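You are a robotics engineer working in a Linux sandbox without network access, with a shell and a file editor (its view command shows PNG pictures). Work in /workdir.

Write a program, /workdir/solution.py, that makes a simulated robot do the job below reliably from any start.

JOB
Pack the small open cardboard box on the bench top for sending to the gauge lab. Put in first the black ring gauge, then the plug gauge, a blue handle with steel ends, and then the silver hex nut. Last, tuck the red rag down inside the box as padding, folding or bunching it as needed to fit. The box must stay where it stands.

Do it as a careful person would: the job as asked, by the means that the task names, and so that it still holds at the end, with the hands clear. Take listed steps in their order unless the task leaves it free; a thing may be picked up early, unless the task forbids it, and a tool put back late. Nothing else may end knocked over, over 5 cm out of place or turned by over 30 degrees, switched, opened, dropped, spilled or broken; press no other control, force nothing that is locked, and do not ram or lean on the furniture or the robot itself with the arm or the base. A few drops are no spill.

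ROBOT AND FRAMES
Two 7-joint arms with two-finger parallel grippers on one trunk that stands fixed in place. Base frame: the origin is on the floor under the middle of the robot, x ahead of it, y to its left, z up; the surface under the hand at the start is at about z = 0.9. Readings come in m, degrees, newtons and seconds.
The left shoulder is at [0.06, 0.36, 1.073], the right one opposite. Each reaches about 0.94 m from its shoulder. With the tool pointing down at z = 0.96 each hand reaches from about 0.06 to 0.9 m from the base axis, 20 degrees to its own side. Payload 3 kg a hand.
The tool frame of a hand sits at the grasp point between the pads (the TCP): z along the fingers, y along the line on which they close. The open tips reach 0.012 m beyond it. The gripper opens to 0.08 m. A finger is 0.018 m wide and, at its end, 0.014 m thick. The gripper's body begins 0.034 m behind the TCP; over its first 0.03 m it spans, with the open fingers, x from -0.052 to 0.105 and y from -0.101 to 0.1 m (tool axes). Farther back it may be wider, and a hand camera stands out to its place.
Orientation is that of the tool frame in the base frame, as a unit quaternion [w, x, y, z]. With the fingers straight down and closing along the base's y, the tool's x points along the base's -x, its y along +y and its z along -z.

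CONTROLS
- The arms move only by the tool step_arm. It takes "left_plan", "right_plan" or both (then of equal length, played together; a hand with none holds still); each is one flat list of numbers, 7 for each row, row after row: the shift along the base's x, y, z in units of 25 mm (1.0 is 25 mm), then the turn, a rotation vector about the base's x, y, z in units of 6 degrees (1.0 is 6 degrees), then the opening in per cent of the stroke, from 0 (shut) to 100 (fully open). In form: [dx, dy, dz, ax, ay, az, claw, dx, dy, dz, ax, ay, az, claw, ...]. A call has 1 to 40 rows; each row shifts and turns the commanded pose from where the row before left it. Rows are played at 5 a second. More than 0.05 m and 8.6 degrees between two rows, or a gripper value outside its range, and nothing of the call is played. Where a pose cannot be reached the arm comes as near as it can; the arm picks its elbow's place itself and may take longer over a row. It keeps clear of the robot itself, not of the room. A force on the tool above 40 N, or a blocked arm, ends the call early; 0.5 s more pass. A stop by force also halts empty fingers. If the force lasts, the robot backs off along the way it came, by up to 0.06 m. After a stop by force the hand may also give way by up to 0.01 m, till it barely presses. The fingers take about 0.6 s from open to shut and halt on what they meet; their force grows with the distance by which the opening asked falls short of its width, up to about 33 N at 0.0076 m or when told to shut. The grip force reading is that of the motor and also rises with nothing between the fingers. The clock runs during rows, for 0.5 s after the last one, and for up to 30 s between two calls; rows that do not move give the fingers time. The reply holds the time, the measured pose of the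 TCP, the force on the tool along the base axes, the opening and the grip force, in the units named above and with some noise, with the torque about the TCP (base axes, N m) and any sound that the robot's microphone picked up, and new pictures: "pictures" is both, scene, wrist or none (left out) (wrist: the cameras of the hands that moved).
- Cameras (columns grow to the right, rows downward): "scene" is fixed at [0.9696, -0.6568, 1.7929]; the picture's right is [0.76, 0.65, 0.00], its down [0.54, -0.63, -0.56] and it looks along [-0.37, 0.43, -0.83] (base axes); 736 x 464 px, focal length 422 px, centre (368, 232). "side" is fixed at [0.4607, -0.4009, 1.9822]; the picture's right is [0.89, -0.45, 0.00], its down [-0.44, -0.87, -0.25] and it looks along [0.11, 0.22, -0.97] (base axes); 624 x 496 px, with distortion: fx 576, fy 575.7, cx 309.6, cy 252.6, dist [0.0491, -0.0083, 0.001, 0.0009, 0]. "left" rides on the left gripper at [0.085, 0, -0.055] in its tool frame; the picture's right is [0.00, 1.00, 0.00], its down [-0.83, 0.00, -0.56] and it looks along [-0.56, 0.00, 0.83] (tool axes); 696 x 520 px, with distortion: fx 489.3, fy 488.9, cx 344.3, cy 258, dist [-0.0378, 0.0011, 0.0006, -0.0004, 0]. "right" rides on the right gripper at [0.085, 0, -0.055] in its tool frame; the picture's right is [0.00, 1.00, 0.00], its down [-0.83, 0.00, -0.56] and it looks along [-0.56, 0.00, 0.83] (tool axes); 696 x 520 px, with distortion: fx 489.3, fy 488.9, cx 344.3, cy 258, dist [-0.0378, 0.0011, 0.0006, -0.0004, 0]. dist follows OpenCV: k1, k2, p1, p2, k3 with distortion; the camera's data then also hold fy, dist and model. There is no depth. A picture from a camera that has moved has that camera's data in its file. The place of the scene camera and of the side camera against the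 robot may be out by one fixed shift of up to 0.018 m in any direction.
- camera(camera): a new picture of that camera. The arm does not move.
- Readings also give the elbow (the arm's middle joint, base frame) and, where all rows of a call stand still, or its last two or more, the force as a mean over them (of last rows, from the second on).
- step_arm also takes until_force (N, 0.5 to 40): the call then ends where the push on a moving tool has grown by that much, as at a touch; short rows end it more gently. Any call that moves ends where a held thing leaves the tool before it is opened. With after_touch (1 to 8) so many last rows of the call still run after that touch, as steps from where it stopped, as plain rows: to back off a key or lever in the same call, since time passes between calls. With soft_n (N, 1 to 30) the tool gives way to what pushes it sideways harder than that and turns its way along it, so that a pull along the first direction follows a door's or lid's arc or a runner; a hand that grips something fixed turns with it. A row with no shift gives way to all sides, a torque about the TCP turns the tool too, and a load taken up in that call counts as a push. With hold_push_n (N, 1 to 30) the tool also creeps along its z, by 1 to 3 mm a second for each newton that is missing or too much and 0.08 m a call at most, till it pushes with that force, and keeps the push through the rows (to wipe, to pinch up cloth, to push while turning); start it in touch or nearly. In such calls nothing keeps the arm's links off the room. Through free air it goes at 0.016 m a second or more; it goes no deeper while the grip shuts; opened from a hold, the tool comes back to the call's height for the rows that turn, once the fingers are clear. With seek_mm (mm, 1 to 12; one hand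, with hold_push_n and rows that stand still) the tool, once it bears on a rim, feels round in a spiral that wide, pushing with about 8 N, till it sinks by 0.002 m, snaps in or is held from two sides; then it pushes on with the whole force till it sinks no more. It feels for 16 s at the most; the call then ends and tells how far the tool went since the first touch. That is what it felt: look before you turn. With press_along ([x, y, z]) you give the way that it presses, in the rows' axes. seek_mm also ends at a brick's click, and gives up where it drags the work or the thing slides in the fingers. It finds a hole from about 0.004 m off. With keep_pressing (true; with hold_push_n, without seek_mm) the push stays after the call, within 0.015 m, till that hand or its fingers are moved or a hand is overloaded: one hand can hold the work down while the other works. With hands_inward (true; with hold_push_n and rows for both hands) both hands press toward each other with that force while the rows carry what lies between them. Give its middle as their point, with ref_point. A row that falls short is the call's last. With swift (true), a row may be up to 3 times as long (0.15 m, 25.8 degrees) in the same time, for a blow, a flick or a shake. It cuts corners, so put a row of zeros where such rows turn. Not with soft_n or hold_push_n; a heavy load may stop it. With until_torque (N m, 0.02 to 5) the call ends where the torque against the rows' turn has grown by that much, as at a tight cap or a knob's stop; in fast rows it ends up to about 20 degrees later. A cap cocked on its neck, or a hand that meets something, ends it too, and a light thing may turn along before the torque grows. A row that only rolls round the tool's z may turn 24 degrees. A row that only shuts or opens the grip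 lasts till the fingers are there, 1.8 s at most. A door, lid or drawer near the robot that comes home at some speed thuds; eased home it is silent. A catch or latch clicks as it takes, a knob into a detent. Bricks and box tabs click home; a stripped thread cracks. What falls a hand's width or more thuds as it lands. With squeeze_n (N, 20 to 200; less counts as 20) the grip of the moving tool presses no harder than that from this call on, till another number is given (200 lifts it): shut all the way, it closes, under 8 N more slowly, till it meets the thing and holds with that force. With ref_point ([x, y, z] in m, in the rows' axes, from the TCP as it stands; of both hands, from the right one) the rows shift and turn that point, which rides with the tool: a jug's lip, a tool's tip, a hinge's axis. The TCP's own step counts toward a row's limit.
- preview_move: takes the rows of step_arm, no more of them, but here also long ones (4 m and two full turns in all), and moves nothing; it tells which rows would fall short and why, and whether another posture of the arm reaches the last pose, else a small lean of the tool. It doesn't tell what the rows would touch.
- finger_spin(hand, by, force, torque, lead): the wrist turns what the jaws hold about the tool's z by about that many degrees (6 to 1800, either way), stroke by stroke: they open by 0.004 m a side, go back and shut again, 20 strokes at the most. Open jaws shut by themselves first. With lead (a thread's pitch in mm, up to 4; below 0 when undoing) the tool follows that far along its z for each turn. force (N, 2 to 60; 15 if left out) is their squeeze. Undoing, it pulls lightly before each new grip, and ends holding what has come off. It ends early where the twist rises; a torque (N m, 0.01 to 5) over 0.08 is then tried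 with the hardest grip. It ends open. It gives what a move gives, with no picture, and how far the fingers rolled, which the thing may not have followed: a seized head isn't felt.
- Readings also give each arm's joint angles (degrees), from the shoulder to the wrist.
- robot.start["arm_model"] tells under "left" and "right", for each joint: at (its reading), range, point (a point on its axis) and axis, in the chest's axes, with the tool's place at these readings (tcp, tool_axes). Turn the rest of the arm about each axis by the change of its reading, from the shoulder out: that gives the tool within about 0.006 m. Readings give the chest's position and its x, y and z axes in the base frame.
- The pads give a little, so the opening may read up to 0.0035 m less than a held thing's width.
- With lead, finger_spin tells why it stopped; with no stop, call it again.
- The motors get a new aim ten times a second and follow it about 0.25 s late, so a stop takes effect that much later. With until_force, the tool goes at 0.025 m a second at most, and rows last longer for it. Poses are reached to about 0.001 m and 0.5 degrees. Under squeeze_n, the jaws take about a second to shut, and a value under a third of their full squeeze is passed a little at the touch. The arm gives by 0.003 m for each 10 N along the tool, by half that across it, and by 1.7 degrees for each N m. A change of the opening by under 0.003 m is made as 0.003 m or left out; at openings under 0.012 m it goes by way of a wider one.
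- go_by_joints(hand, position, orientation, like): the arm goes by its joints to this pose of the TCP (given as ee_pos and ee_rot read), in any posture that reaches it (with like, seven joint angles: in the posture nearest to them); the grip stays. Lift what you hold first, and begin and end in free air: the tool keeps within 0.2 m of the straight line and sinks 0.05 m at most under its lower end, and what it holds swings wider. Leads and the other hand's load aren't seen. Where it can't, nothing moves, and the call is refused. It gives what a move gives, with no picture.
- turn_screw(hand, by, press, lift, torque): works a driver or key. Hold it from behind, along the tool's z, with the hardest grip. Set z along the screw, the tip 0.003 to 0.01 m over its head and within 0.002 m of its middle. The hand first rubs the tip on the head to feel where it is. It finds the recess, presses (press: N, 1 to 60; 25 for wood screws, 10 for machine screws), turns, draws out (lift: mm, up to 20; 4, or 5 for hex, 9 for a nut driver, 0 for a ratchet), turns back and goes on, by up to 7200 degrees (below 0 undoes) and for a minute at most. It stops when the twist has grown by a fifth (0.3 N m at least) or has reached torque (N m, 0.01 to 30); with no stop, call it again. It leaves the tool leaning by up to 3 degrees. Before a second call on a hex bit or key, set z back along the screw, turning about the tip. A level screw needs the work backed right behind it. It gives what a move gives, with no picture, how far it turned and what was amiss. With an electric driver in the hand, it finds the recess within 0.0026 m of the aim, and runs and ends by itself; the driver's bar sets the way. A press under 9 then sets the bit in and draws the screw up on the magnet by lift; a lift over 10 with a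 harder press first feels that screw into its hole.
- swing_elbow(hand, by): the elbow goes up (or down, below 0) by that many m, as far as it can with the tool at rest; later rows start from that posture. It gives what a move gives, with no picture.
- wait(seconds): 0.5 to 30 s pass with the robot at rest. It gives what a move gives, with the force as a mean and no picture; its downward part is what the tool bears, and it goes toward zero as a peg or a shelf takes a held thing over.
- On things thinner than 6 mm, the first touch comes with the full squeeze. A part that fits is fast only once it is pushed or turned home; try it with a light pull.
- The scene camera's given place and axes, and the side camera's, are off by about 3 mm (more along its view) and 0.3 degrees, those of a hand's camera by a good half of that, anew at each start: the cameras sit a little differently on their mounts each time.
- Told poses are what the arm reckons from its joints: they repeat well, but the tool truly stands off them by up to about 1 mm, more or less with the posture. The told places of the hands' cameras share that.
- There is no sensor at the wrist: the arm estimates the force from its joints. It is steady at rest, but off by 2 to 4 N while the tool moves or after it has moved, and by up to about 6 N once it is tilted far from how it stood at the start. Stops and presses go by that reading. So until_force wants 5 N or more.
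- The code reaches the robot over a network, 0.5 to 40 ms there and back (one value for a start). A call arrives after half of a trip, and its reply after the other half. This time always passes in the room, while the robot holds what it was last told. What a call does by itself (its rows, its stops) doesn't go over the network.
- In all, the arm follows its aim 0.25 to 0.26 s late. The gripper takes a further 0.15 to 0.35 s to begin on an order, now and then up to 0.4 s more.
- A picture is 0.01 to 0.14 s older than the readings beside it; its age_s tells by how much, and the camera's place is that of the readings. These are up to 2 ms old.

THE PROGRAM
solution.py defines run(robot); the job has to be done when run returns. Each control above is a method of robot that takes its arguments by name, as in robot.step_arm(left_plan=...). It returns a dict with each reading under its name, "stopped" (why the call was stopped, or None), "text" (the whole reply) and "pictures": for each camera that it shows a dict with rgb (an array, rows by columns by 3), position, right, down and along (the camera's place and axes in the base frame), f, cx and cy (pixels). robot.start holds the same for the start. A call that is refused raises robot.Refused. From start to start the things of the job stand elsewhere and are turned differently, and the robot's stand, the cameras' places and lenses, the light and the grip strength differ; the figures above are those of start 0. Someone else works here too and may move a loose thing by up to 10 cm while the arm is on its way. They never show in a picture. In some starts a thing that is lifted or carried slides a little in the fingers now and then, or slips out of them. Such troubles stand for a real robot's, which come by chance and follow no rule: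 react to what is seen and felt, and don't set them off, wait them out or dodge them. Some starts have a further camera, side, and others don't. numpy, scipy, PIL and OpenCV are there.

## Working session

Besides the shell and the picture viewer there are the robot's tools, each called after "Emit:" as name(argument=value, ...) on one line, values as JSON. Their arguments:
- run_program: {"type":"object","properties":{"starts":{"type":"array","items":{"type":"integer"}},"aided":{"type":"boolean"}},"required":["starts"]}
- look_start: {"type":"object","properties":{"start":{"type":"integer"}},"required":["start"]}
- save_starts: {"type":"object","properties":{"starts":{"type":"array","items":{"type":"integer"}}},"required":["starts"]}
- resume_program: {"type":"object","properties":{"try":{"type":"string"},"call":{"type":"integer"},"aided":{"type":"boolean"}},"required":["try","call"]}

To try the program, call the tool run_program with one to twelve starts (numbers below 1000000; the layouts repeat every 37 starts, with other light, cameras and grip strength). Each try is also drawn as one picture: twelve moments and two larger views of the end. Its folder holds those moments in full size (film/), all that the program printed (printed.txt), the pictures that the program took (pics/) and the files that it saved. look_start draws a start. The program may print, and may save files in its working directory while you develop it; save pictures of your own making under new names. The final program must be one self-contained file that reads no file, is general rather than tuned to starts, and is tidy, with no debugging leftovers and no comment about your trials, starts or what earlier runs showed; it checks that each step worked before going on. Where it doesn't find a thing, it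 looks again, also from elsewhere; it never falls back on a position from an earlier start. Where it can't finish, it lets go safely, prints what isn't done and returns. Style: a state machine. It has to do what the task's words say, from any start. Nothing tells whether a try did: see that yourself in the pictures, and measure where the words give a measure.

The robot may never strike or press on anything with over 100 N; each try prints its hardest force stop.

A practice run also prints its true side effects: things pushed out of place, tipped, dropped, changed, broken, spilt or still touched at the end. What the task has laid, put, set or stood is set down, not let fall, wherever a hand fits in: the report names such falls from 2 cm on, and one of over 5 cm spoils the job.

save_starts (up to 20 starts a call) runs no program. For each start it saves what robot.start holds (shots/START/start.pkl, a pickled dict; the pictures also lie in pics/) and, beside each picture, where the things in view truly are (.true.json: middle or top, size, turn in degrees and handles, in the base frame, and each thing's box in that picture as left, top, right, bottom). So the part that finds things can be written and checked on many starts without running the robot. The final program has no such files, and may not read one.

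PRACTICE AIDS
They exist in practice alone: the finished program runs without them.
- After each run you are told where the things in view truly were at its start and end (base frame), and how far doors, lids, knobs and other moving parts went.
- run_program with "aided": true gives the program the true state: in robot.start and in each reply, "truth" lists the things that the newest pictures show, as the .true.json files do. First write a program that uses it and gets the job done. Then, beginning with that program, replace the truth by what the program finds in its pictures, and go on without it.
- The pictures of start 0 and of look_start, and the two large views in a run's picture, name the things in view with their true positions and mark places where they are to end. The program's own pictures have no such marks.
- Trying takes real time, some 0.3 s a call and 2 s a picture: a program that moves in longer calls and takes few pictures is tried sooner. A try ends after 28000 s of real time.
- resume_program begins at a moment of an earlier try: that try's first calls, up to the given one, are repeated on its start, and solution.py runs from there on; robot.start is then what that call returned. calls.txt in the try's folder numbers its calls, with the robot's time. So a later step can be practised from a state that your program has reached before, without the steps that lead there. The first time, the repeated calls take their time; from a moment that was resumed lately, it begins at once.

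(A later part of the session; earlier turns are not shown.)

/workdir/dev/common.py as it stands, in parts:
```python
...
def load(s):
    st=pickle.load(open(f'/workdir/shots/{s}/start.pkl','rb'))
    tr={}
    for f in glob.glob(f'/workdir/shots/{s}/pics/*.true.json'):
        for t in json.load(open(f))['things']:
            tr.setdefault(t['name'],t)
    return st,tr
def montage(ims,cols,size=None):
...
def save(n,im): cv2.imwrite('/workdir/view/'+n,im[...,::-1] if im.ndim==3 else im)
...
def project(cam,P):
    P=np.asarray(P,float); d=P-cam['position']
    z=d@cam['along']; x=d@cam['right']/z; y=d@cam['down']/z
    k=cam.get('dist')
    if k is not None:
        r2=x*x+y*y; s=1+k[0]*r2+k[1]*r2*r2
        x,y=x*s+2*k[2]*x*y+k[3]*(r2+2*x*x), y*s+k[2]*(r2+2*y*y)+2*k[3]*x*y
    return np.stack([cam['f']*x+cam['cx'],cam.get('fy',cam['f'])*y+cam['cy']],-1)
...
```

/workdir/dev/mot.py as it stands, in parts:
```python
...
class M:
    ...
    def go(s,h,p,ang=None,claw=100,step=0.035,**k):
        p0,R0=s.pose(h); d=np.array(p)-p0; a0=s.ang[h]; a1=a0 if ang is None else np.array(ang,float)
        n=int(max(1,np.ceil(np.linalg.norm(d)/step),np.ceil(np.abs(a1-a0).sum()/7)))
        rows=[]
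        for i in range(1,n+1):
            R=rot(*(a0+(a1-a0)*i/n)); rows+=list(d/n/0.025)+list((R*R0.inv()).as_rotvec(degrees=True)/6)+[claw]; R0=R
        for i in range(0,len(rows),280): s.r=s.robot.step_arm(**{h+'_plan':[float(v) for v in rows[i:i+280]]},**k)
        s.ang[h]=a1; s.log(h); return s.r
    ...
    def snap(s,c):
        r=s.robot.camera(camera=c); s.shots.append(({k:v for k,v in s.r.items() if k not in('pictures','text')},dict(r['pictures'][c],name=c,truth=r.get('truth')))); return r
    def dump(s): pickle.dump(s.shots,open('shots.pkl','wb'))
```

View /workdir/view/a.png

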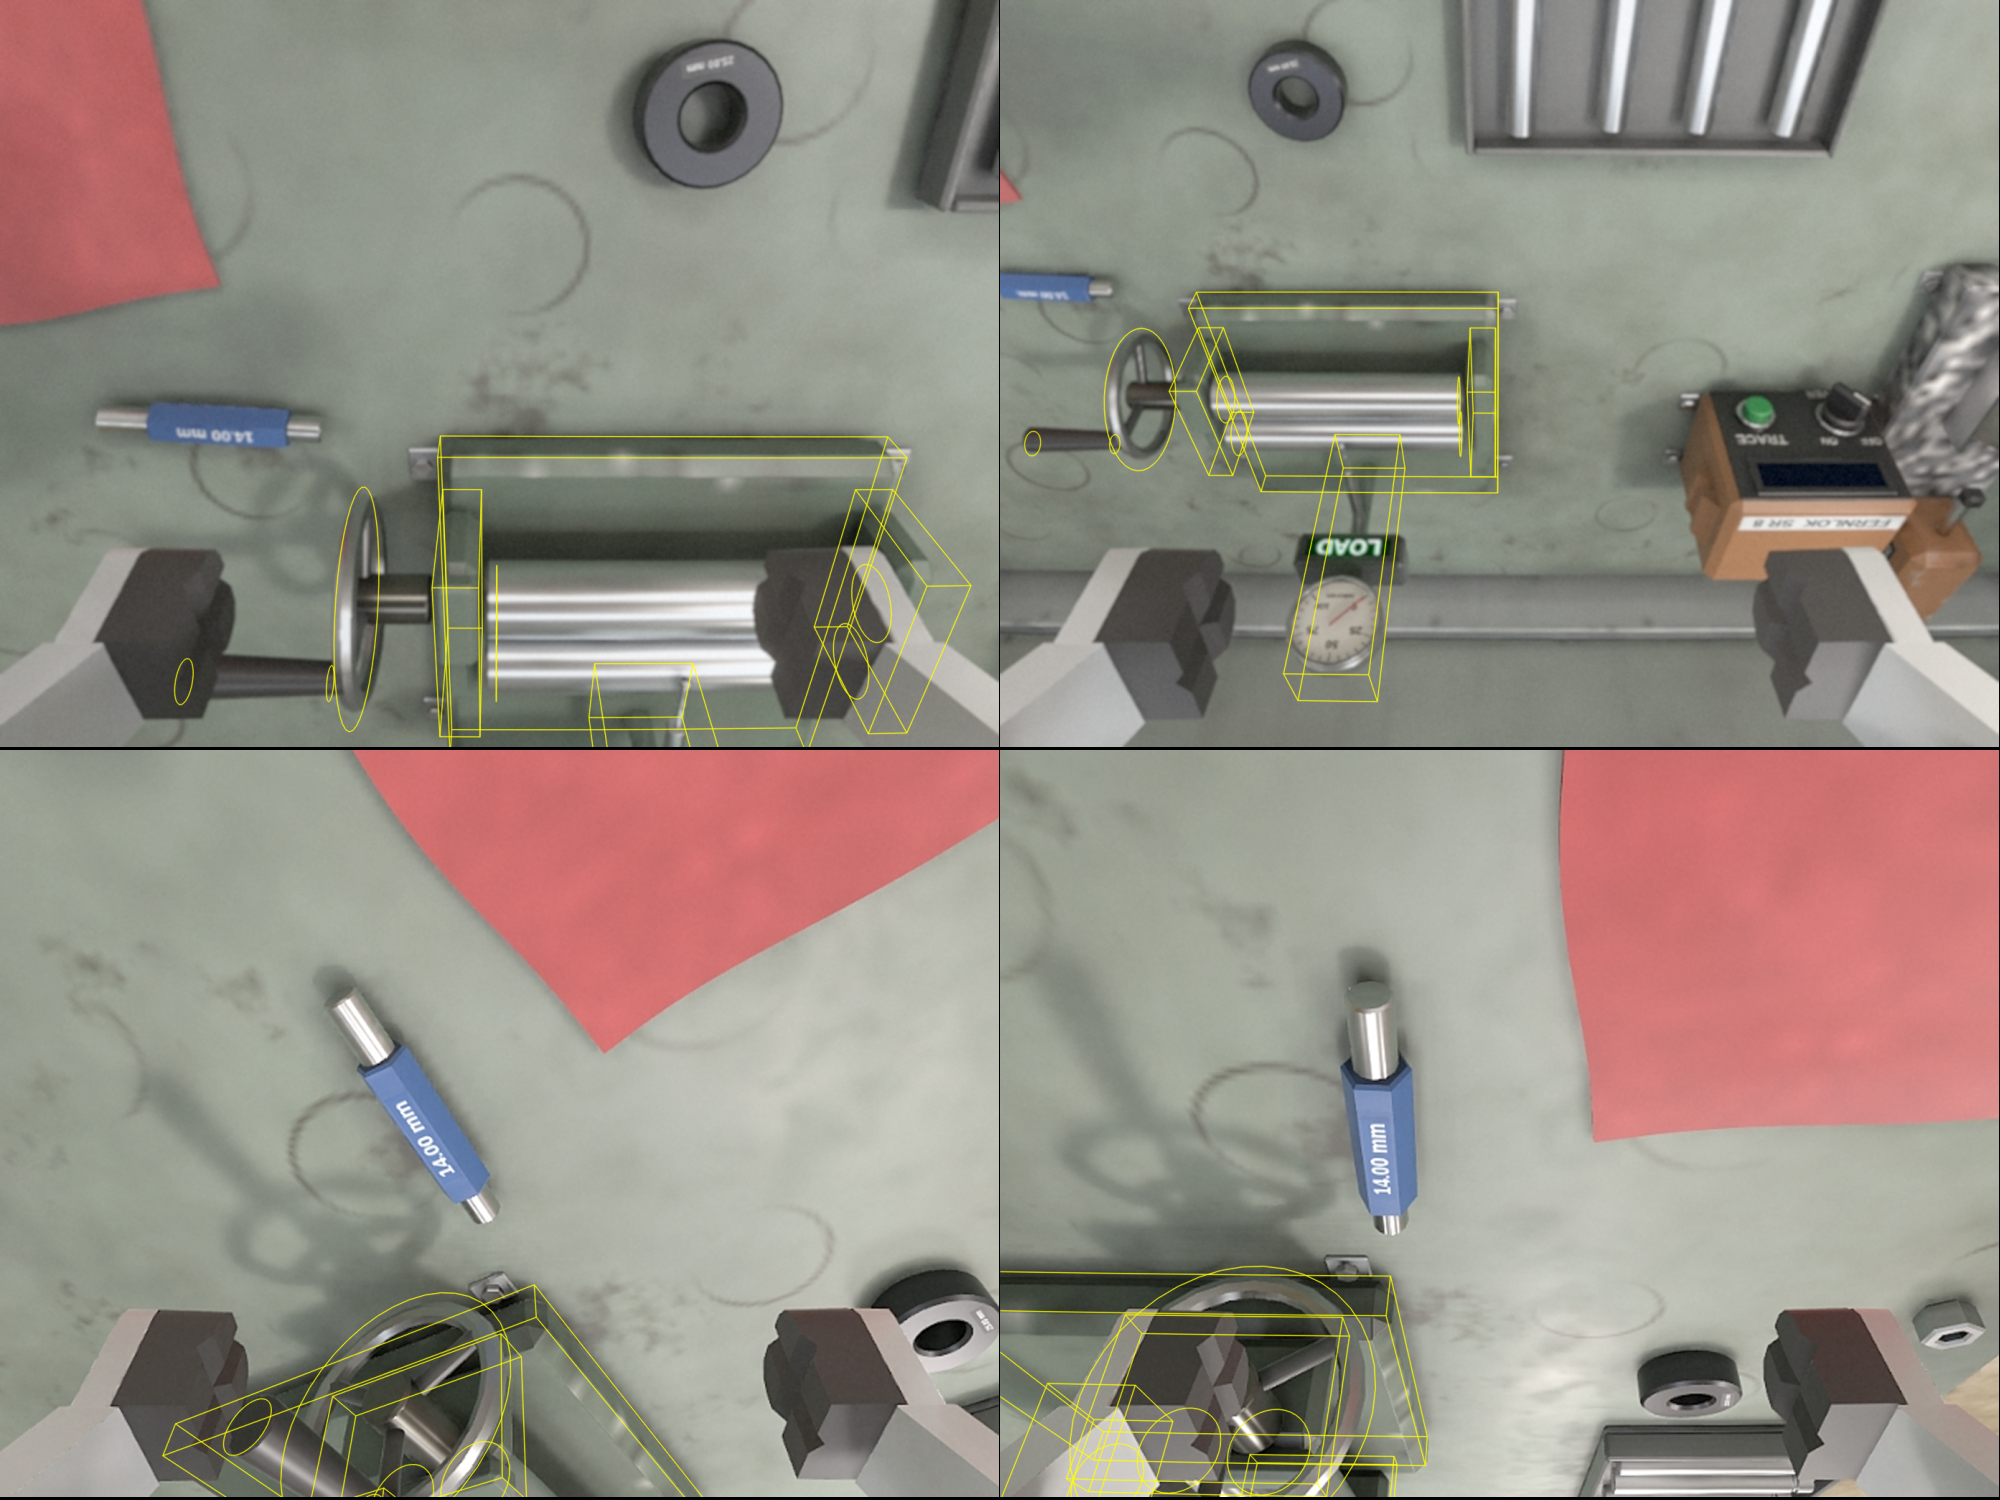

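```bash
cd /workdir
cat > solution.py <<'E'
import sys; sys.path.insert(0,'/workdir/dev')
from mot import *
def run(robot):
    m=M(robot); m.log=lambda h:None
    m.go('right',[0.45,-0.45,1.22])
    for p,a in [([0.58,0.20,1.2],(0,0,-15)),([0.68,0.10,1.2],(0,0,0))]:
        m.go('left',p,a); m.snap('left')
    m.go('left',[0.45,0.45,1.22],(0,0,0))
    for p,a in [([0.68,-0.08,1.2],(0,0,0)),([0.58,-0.12,1.2],(0,0,-15)),([0.60,-0.48,1.2],(0,0,-15))]:
        m.go('right',p,a); m.snap('right')
    m.dump()
E
```

```text
(no output)
```

Emit:
run_program(starts=[2,4,5,6,8,15,16,18], aided=true)

```text
start 2: the program ran to its end; ended at 14 s after 12 calls; force stops 0; side effects: none; picture: runs/004_start2/film.png
truly, at the start (base frame, m): ring gauge middle [0.681, 0.078, 0.91], turned -86.0 degrees; shipping box middle [0.778, -0.514, 0.935], turned 86.0 degrees; plug gauge middle [0.904, -0.048, 0.91], turned -81.0 degrees; hex nut middle [0.825, 0.017, 0.907], turned 49.0 degrees; shop rag middle [0.733, -0.202, 0.901], its own corners [[0.62, -0.113, 0.901], [0.642, -0.309, 0.901], [0.839, -0.288, 0.901], [0.817, -0.092, 0.901]], 100% lying open; shaft middle [0.682, 0.266, 0.915], turned -91.0 degrees; shaft middle [0.678, 0.323, 0.915], turned -90.0 degrees; parts tray middle [0.68, 0.35, 0.912], turned -90.0 degrees; shaft middle [0.679, 0.377, 0.915], turned -90.0 degrees
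truly, at the end (base frame, m): ring gauge middle [0.681, 0.078, 0.91], turned -86.0 degrees; shipping box middle [0.778, -0.514, 0.935], turned 86.0 degrees; plug gauge middle [0.904, -0.048, 0.91], turned -81.0 degrees; hex nut middle [0.825, 0.017, 0.907], turned 49.0 degrees; shop rag middle [0.733, -0.202, 0.901], its own corners [[0.62, -0.113, 0.901], [0.642, -0.309, 0.901], [0.839, -0.288, 0.901], [0.817, -0.092, 0.901]], 100% lying open; shaft middle [0.68, 0.433, 0.915], turned -90.0 degrees; shaft middle [0.679, 0.377, 0.915], turned -90.0 degrees; shaft middle [0.678, 0.323, 0.915], turned -90.0 degrees; parts tray middle [0.68, 0.35, 0.912], turned -90.0 degrees; shaft middle [0.682, 0.266, 0.915], turned -91.0 degrees; pen middle [0.765, -0.75, 0.905], turned -90.0 degrees
truly, parts that move: run-out tester front roller turns from 0 (shut) to 360 (open) degrees: 0 at the start, 0 to 0 on the way, 0 at the end; run-out tester crank turns from 0 (shut) to 360 (open) degrees: 0 at the start, 0 to 0 on the way, 0 at the end; run-out tester rear roller turns from 0 (shut) to 360 (open) degrees: 0 at the start, 0 to 0 on the way, 0 at the end; run-out tester dial plunger slides from 0 (shut) to 6 (open) mm: -0 at the start, -0 to -0 on the way, -0 at the end

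start 4: the program ran to its end; ended at 14 s after 12 calls; force stops 0; side effects: none; picture: runs/004_start4/film.png
truly, at the start (base frame, m): ring gauge middle [0.623, -0.038, 0.91], turned -152.0 degrees; shipping box middle [0.714, -0.473, 0.935], turned 1.0 degrees; plug gauge middle [0.85, 0.001, 0.91], turned 86.0 degrees; hex nut middle [0.576, -0.113, 0.907], turned 56.0 degrees; shop rag middle [0.733, -0.252, 0.901], its own corners [[0.62, -0.163, 0.901], [0.642, -0.359, 0.901], [0.839, -0.338, 0.901], [0.817, -0.142, 0.901]], 100% lying open; shaft middle [0.682, 0.216, 0.915], turned -91.0 degrees; shaft middle [0.678, 0.273, 0.915], turned -90.0 degrees; parts tray middle [0.68, 0.3, 0.912], turned -90.0 degrees; shaft middle [0.679, 0.327, 0.915], turned -90.0 degrees; shaft middle [0.68, 0.383, 0.915], turned -90.0 degrees; run-out tester front roller middle [0.95, 0.08, 0.97], turned to 0.0 degrees (shut 0.0, open 360.0); run-out tester dial plunger middle [0.998, 0.08, 0.993], slid to -0.0 (shut 0.0, open 0.006); run-out tester rear roller middle [0.99, 0.08, 0.97], turned to 0.0 degrees (shut 0.0, open 360.0)
truly, at the end (base frame, m): ring gauge middle [0.623, -0.038, 0.91], turned -152.0 degrees; shipping box middle [0.714, -0.473, 0.935], turned 1.0 degrees; plug gauge middle [0.85, 0.001, 0.91], turned 86.0 degrees; hex nut middle [0.576, -0.113, 0.907], turned 56.0 degrees; shop rag middle [0.733, -0.252, 0.901], its own corners [[0.62, -0.163, 0.901], [0.642, -0.359, 0.901], [0.839, -0.338, 0.901], [0.817, -0.142, 0.901]], 100% lying open; shaft middle [0.68, 0.383, 0.915], turned -90.0 degrees; shaft middle [0.679, 0.327, 0.915], turned -90.0 degrees; parts tray middle [0.68, 0.3, 0.912], turned -90.0 degrees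; shaft middle [0.678, 0.273, 0.915], turned -90.0 degrees; pen middle [0.652, -0.8, 0.905], turned -90.0 degrees; shaft middle [0.682, 0.216, 0.915], turned -91.0 degrees
truly, parts that move: run-out tester front roller turns from 0 (shut) to 360 (open) degrees: 0 at the start, 0 to 0 on the way, 0 at the end; run-out tester dial plunger slides from 0 (shut) to 6 (open) mm: -0 at the start, -0 to -0 on the way, -0 at the end; run-out tester rear roller turns from 0 (shut) to 360 (open) degrees: 0 at the start, 0 to 0 on the way, 0 at the end; run-out tester crank turns from 0 (shut) to 360 (open) degrees: 0 at the start, 0 to 0 on the way, 0 at the end

start 5: the program ran to its end; ended at 15 s after 12 calls; force stops 0; side effects: none; picture: runs/004_start5/film.png
truly, at the start (base frame, m): ring gauge middle [0.905, 0.101, 0.91], turned 175.0 degrees; shipping box middle [0.724, -0.603, 0.935], turned 169.0 degrees; plug gauge middle [0.753, 0.108, 0.91], turned -26.0 degrees; hex nut middle [0.874, 0.226, 0.907], turned -107.0 degrees; shop rag middle [0.783, -0.252, 0.901], its own corners [[0.67, -0.163, 0.901], [0.692, -0.359, 0.901], [0.889, -0.338, 0.901], [0.867, -0.142, 0.901]], 100% lying open; shaft middle [0.732, 0.216, 0.915], turned -91.0 degrees; shaft middle [0.728, 0.273, 0.915], turned -90.0 degrees; parts tray middle [0.73, 0.3, 0.912], turned -90.0 degrees; shaft middle [0.729, 0.327, 0.915], turned -90.0 degrees; shaft middle [0.73, 0.383, 0.915], turned -90.0 degrees
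truly, at the end (base frame, m): ring gauge middle [0.905, 0.101, 0.91], turned 175.0 degrees; shipping box middle [0.724, -0.603, 0.935], turned 169.0 degrees; plug gauge middle [0.753, 0.108, 0.91], turned -26.0 degrees; hex nut middle [0.874, 0.226, 0.907], turned -107.0 degrees; shop rag middle [0.783, -0.252, 0.901], its own corners [[0.67, -0.163, 0.901], [0.692, -0.359, 0.901], [0.889, -0.338, 0.901], [0.867, -0.142, 0.901]], 100% lying open; shaft middle [0.73, 0.383, 0.915], turned -90.0 degrees; shaft middle [0.729, 0.327, 0.915], turned -90.0 degrees; parts tray middle [0.73, 0.3, 0.912], turned -90.0 degrees; shaft middle [0.728, 0.273, 0.915], turned -90.0 degrees
truly, parts that move: run-out tester front roller turns from 0 (shut) to 360 (open) degrees: 0 at the start, 0 to 0 on the way, 0 at the end; run-out tester dial plunger slides from 0 (shut) to 6 (open) mm: -0 at the start, -0 to -0 on the way, -0 at the end; run-out tester crank turns from 0 (shut) to 360 (open) degrees: 0 at the start, 0 to 0 on the way, 0 at the end; run-out tester rear roller turns from 0 (shut) to 360 (open) degrees: 0 at the start, 0 to 0 on the way, 0 at the end

start 6: the program ran to its end; ended at 14 s after 12 calls; force stops 0; side effects: none; picture: runs/004_start6/film.png
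truly, at the start (base frame, m): ring gauge middle [0.796, 0.184, 0.91], turned 112.0 degrees; shipping box middle [0.684, -0.453, 0.935], turned 76.0 degrees; plug gauge middle [0.908, 0.04, 0.91], turned 137.0 degrees; hex nut middle [0.638, -0.016, 0.907], turned 55.0 degrees; shop rag middle [0.783, -0.152, 0.901], its own corners [[0.67, -0.063, 0.901], [0.692, -0.259, 0.901], [0.889, -0.238, 0.901], [0.867, -0.042, 0.901]], 100% lying open; shaft middle [0.732, 0.316, 0.915], turned -91.0 degrees; shaft middle [0.728, 0.373, 0.915], turned -90.0 degrees; parts tray middle [0.73, 0.4, 0.912], turned -90.0 degrees; shaft middle [0.729, 0.427, 0.915], turned -90.0 degrees; shaft middle [0.73, 0.483, 0.915], turned -90.0 degrees; run-out tester front roller middle [1.0, 0.18, 0.97], turned to 0.0 degrees (shut 0.0, open 360.0)
truly, at the end (base frame, m): ring gauge middle [0.796, 0.184, 0.91], turned 112.0 degrees; shipping box middle [0.684, -0.453, 0.935], turned 76.0 degrees; plug gauge middle [0.908, 0.04, 0.91], turned 137.0 degrees; hex nut middle [0.638, -0.016, 0.907], turned 55.0 degrees; shop rag middle [0.783, -0.152, 0.901], its own corners [[0.67, -0.063, 0.901], [0.692, -0.259, 0.901], [0.889, -0.238, 0.901], [0.867, -0.042, 0.901]], 100% lying open; shaft middle [0.729, 0.427, 0.915], turned -90.0 degrees; shaft middle [0.73, 0.483, 0.915], turned -90.0 degrees; shaft middle [0.728, 0.373, 0.915], turned -90.0 degrees; parts tray middle [0.73, 0.4, 0.912], turned -90.0 degrees; pen middle [0.813, -0.7, 0.905], turned -90.0 degrees; shaft middle [0.732, 0.316, 0.915], turned -91.0 degrees
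truly, parts that move: run-out tester front roller turns from 0 (shut) to 360 (open) degrees: 0 at the start, 0 to 0 on the way, 0 at the end; run-out tester crank turns from 0 (shut) to 360 (open) degrees: 0 at the start, 0 to 0 on the way, 0 at the end; run-out tester dial plunger slides from 0 (shut) to 6 (open) mm: -0 at the start, -0 to -0 on the way, -0 at the end; run-out tester rear roller turns from 0 (shut) to 360 (open) degrees: 0 at the start, 0 to 0 on the way, 0 at the end

start 8: the program ran to its end; ended at 17 s after 12 calls; force stops 0; side effects: none; picture: runs/004_start8/film.png
truly, at the start (base frame, m): ring gauge middle [0.82, 0.069, 0.91], turned -5.0 degrees; shipping box middle [0.687, -0.49, 0.935], turned -1.0 degrees; plug gauge middle [0.942, -0.197, 0.91], turned -116.0 degrees; hex nut middle [0.64, 0.131, 0.907], turned -58.0 degrees; shop rag middle [0.782, -0.252, 0.901], its own corners [[0.67, -0.163, 0.901], [0.692, -0.359, 0.901], [0.889, -0.338, 0.901], [0.867, -0.142, 0.901]], 100% lying open; shaft middle [0.732, 0.216, 0.915], turned -91.0 degrees
truly, at the end (base frame, m): ring gauge middle [0.82, 0.069, 0.91], turned -5.0 degrees; shipping box middle [0.687, -0.49, 0.935], turned -1.0 degrees; plug gauge middle [0.942, -0.197, 0.91], turned -116.0 degrees; hex nut middle [0.64, 0.131, 0.907], turned -58.0 degrees; shop rag middle [0.782, -0.252, 0.901], its own corners [[0.67, -0.163, 0.901], [0.692, -0.359, 0.901], [0.889, -0.338, 0.901], [0.867, -0.142, 0.901]], 100% lying open; shaft middle [0.73, 0.383, 0.915], turned -90.0 degrees; shaft middle [0.729, 0.327, 0.915], turned -90.0 degrees; pen middle [0.713, -0.8, 0.905], turned -90.0 degrees; parts tray middle [0.73, 0.3, 0.912],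 turned -90.0 degrees; shaft middle [0.728, 0.273, 0.915], turned -90.0 degrees
truly, parts that move: run-out tester front roller turns from 0 (shut) to 360 (open) degrees: 0 at the start, 0 to 0 on the way, 0 at the end; run-out tester dial plunger slides from 0 (shut) to 6 (open) mm: -0 at the start, -0 to -0 on the way, -0 at the end; run-out tester rear roller turns from 0 (shut) to 360 (open) degrees: 0 at the start, 0 to 0 on the way, 0 at the end; run-out tester crank turns from 0 (shut) to 360 (open) degrees: 0 at the start, 0 to 0 on the way, 0 at the end

start 15: the program ran to its end; ended at 15 s after 12 calls; force stops 0; side effects: none; picture: runs/004_start15/film.png
truly, at the start (base frame, m): ring gauge middle [0.862, -0.005, 0.91], turned 34.0 degrees; shipping box middle [0.719, -0.513, 0.935], turned 34.0 degrees; plug gauge middle [0.739, -0.077, 0.91], turned -179.0 degrees; hex nut middle [0.57, 0.147, 0.907], turned 146.0 degrees; shop rag middle [0.733, -0.202, 0.901], its own corners [[0.62, -0.113, 0.901], [0.642, -0.309, 0.901], [0.839, -0.288, 0.901], [0.817, -0.092, 0.901]], 100% lying open; shaft middle [0.682, 0.266, 0.915], turned -91.0 degrees
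truly, at the end (base frame, m): ring gauge middle [0.862, -0.005, 0.91], turned 34.0 degrees; shipping box middle [0.719, -0.513, 0.935], turned 34.0 degrees; plug gauge middle [0.739, -0.077, 0.91], turned -179.0 degrees; hex nut middle [0.57, 0.147, 0.907], turned 146.0 degrees; shop rag middle [0.733, -0.202, 0.901], its own corners [[0.62, -0.113, 0.901], [0.642, -0.309, 0.901], [0.839, -0.288, 0.901], [0.817, -0.092, 0.901]], 100% lying open; shaft middle [0.68, 0.433, 0.915], turned -90.0 degrees; shaft middle [0.679, 0.377, 0.915], turned -90.0 degrees; shaft middle [0.678, 0.323, 0.915], turned -90.0 degrees; parts tray middle [0.68, 0.35, 0.912], turned -90.0 degrees; pen middle [0.715, -0.75, 0.905], turned -90.0 degrees; shaft middle [0.682, 0.266, 0.915], turned -91.0 degrees
truly, parts that move: run-out tester front roller turns from 0 (shut) to 360 (open) degrees: 0 at the start, 0 to 0 on the way, 0 at the end; run-out tester crank turns from 0 (shut) to 360 (open) degrees: 0 at the start, 0 to 0 on the way, 0 at the end; run-out tester dial plunger slides from 0 (shut) to 6 (open) mm: -0 at the start, -0 to -0 on the way, -0 at the end; run-out tester rear roller turns from 0 (shut) to 360 (open) degrees: 0 at the start, 0 to 0 on the way, 0 at the end

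start 16: the program ran to its end; ended at 15 s after 12 calls; force stops 0; side effects: none; picture: runs/004_start16/film.png
truly, at the start (base frame, m): ring gauge middle [0.903, -0.037, 0.91], turned 17.0 degrees; shipping box middle [0.674, -0.459, 0.935], turned 146.0 degrees; plug gauge middle [0.852, 0.127, 0.91], turned -56.0 degrees; hex nut middle [0.596, -0.069, 0.907], turned 148.0 degrees; shop rag middle [0.733, -0.202, 0.901], its own corners [[0.62, -0.113, 0.901], [0.642, -0.309, 0.901], [0.839, -0.288, 0.901], [0.817, -0.092, 0.901]], 100% lying open
truly, at the end (base frame, m): ring gauge middle [0.903, -0.037, 0.91], turned 17.0 degrees; shipping box middle [0.674, -0.459, 0.935], turned 146.0 degrees; plug gauge middle [0.852, 0.127, 0.91], turned -56.0 degrees; hex nut middle [0.596, -0.069, 0.907], turned 148.0 degrees; shop rag middle [0.733, -0.202, 0.901], its own corners [[0.62, -0.113, 0.901], [0.642, -0.309, 0.901], [0.839, -0.288, 0.901], [0.817, -0.092, 0.901]], 100% lying open; shaft middle [0.68, 0.433, 0.915], turned -90.0 degrees; shaft middle [0.679, 0.377, 0.915], turned -90.0 degrees; shaft middle [0.678, 0.323, 0.915], turned -90.0 degrees; parts tray middle [0.68, 0.35, 0.912], turned -90.0 degrees; shaft middle [0.682, 0.266, 0.915], turned -91.0 degrees; pen middle [0.764, -0.75, 0.905], turned -90.0 degrees
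truly, parts that move: run-out tester front roller turns from 0 (shut) to 360 (open) degrees: 0 at the start, 0 to 0 on the way, 0 at the end; run-out tester crank turns from 0 (shut) to 360 (open) degrees: 0 at the start, 0 to 0 on the way, 0 at the end; run-out tester dial plunger slides from 0 (shut) to 6 (open) mm: -0 at the start, -0 to -0 on the way, -0 at the end; run-out tester rear roller turns from 0 (shut) to 360 (open) degrees: 0 at the start, 0 to 0 on the way, 0 at the end

start 18: the program ran to its end; ended at 16 s after 12 calls; force stops 0; side effects: none; picture: runs/004_start18/film.png
truly, at the start (base frame, m): ring gauge middle [0.911, -0.037, 0.91], turned 109.0 degrees; shipping box middle [0.66, -0.477, 0.935], turned -171.0 degrees; plug gauge middle [0.766, 0.08, 0.91], turned 33.0 degrees; hex nut middle [0.816, 0.255, 0.907], turned -38.0 degrees; shop rag middle [0.733, -0.152, 0.901], its own corners [[0.62, -0.063, 0.901], [0.642, -0.259, 0.901], [0.839, -0.238, 0.901], [0.817, -0.042, 0.901]], 100% lying open; shaft middle [0.682, 0.316, 0.915], turned -91.0 degrees; shaft middle [0.678, 0.373, 0.915], turned -90.0 degrees; parts tray middle [0.68, 0.4, 0.912], turned -90.0 degrees; shaft middle [0.679, 0.427, 0.915], turned -90.0 degrees; shaft middle [0.68, 0.483, 0.915], turned -90.0 degrees; run-out tester front roller middle [0.95, 0.18, 0.97], turned to 0.0 degrees (shut 0.0, open 360.0); run-out tester dial plunger middle [0.998, 0.18, 0.993], slid to -0.0 (shut 0.0, open 0.006); run-out tester rear roller middle [0.99, 0.18, 0.97], turned to 0.0 degrees (shut 0.0, open 360.0)
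truly, at the end (base frame, m): ring gauge middle [0.911, -0.037, 0.91], turned 109.0 degrees; shipping box middle [0.66, -0.477, 0.935], turned -171.0 degrees; plug gauge middle [0.766, 0.08, 0.91], turned 33.0 degrees; hex nut middle [0.816, 0.255, 0.907], turned -38.0 degrees; shop rag middle [0.733, -0.152, 0.901], its own corners [[0.62, -0.063, 0.901], [0.642, -0.259, 0.901], [0.839, -0.238, 0.901], [0.817, -0.042, 0.901]], 100% lying open; shaft middle [0.679, 0.427, 0.915], turned -90.0 degrees; shaft middle [0.68, 0.483, 0.915], turned -90.0 degrees; shaft middle [0.678, 0.373, 0.915], turned -90.0 degrees; parts tray middle [0.68, 0.4, 0.912], turned -90.0 degrees; pen middle [0.76, -0.7, 0.905], turned -90.0 degrees; shaft middle [0.682, 0.316, 0.915], turned -91.0 degrees
truly, parts that move: run-out tester front roller turns from 0 (shut) to 360 (open) degrees: 0 at the start, 0 to 0 on the way, 0 at the end; run-out tester dial plunger slides from 0 (shut) to 6 (open) mm: -0 at the start, -0 to -0 on the way, -0 at the end; run-out tester rear roller turns from 0 (shut) to 360 (open) degrees: 0 at the start, 0 to 0 on the way, 0 at the end; run-out tester crank turns from 0 (shut) to 360 (open) degrees: 0 at the start, 0 to 0 on the way, 0 at the end
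```

```bash
cd /workdir; cd dev; python3 -c "
from common import *
ims=[]
for s in (2,5,6,16,18):
    sh=pickle.load(open(f'../runs/004_start{s}/shots.pkl','rb'))
    for i,(r,p) in enumerate(sh):
        im=p['rgb'].copy(); cv2.putText(im,f'{s}.{i}',(10,30),0,1,(255,255,0),2); ims.append(im)
save('a.png',montage(ims,5,(400,300)))"
```

```text
(no output)
```

View /workdir/view/a.png

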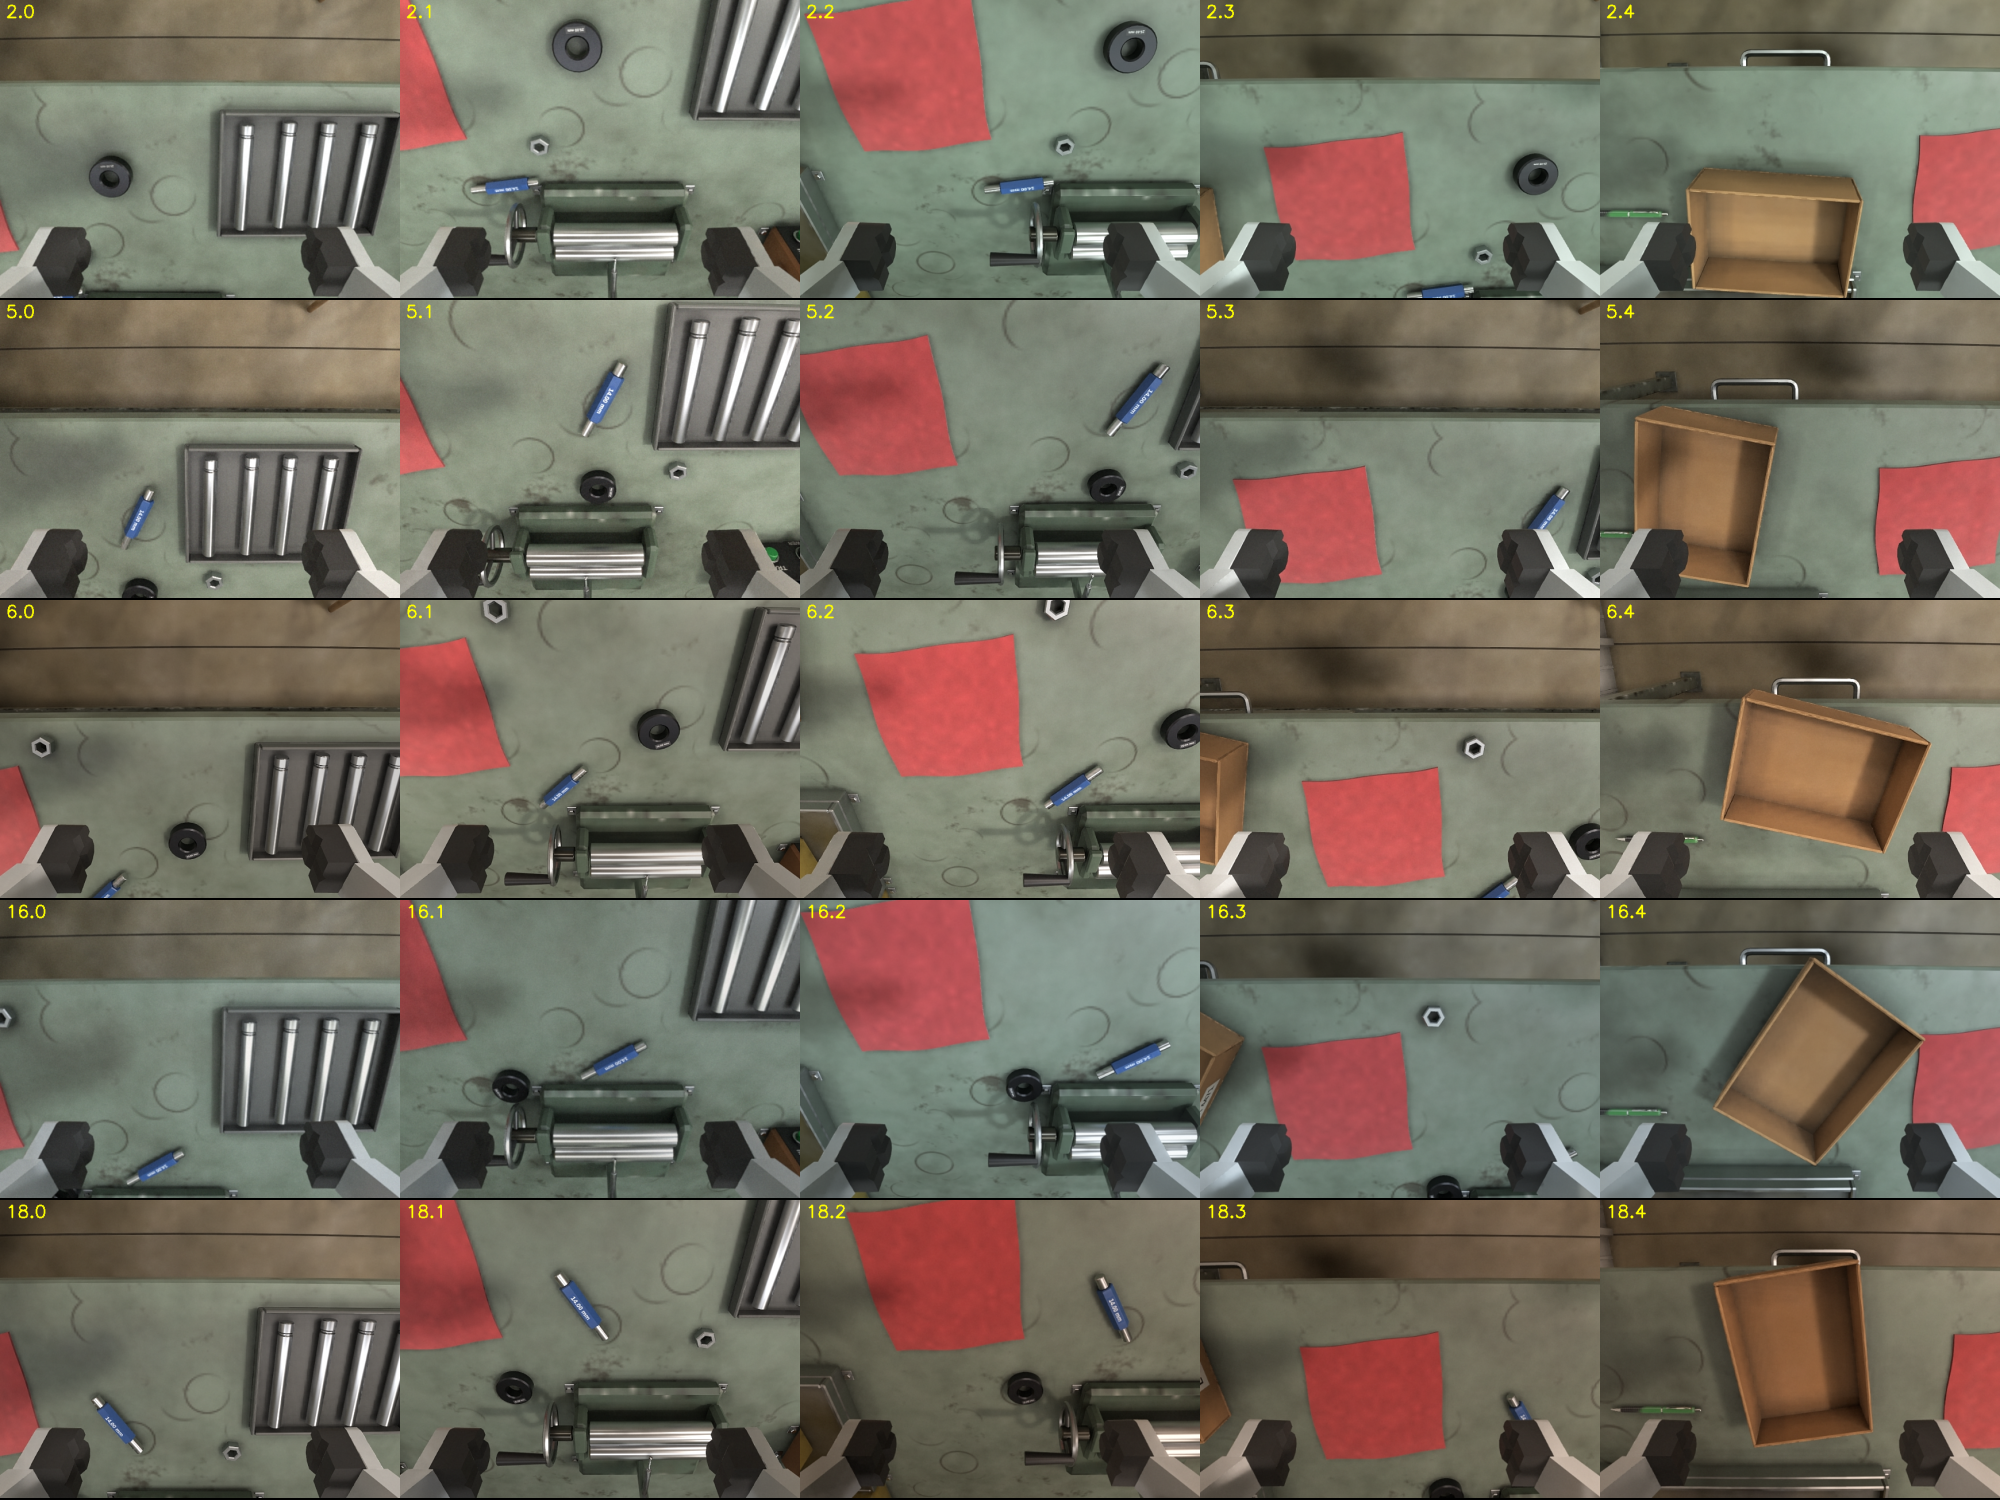

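```bash
cd /workdir/dev; cat >> common.py <<'E'
def ortho(cam,c,z,half,cell,yaw=0,grid=0.01):
    u=np.arange(-half,half,cell); U,V=np.meshgrid(u,u); a=np.radians(yaw)
    P=np.stack([c[0]+U*np.cos(a)-V*np.sin(a),c[1]+U*np.sin(a)+V*np.cos(a),np.full_like(U,z)],-1)
    m=project(cam,P).astype(np.float32); im=cv2.remap(cam['rgb'],m[...,0],m[...,1],cv2.INTER_CUBIC)
    im=(255*(im/255.)**0.75).astype(np.uint8)
    if grid:
        for g in np.arange(-round(half/grid),round(half/grid)+1)*grid:
            for h in np.arange(-round(half/grid),round(half/grid)+1)*grid:
                cv2.circle(im,(int(round((g+half)/cell)),int(round((h+half)/cell))),1,(255,255,0) if abs(g*h)>1e-9 else (255,0,0),-1)
    return im
E
python3 -c "
from common import *
def S(s,i): return pickle.load(open(f'../runs/004_start{s}/shots.pkl','rb'))[i][1]
def T(s,n): return load(s)[1][n]
e=[p for r,p in pickle.load(open('../runs/003_start0/shots.pkl','rb'))]
ims=[]
for s,i,n,z,h in [(6,3,'hex nut',.915,.025),(16,3,'hex nut',.915,.025),(5,1,'hex nut',.915,.025),(2,1,'ring gauge',.92,.04),(16,1,'ring gauge',.92,.04),(5,1,'plug gauge',.9095,.07)]:
    t=T(s,n); ims.append(ortho(S(s,i),t['centre'],z,h,h/200,t['yaw'],0.005 if h<.03 else .01))
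t=T(0,'shipping box'); ims.append(ortho(e[16],t['centre'],.97,.125,.125/400,t['yaw']))
ims.append(ortho(e[15],(.825,-.342),.945,.06,.06/200))
ims.append(ortho(e[10],(.825,-.342),.945,.06,.06/200))
ims.append(ortho(e[1],(.85,.06),.925,.06,.06/200))
ims.append(ortho(e[6],(.63,.40),.924,.14,.14/200))
save('a.png',np.hstack([ims[6],montage(ims[:6],3,(400,400))])); save('b.png',montage(ims[7:],4,(450,450)))"
```

```text
(no output)
```

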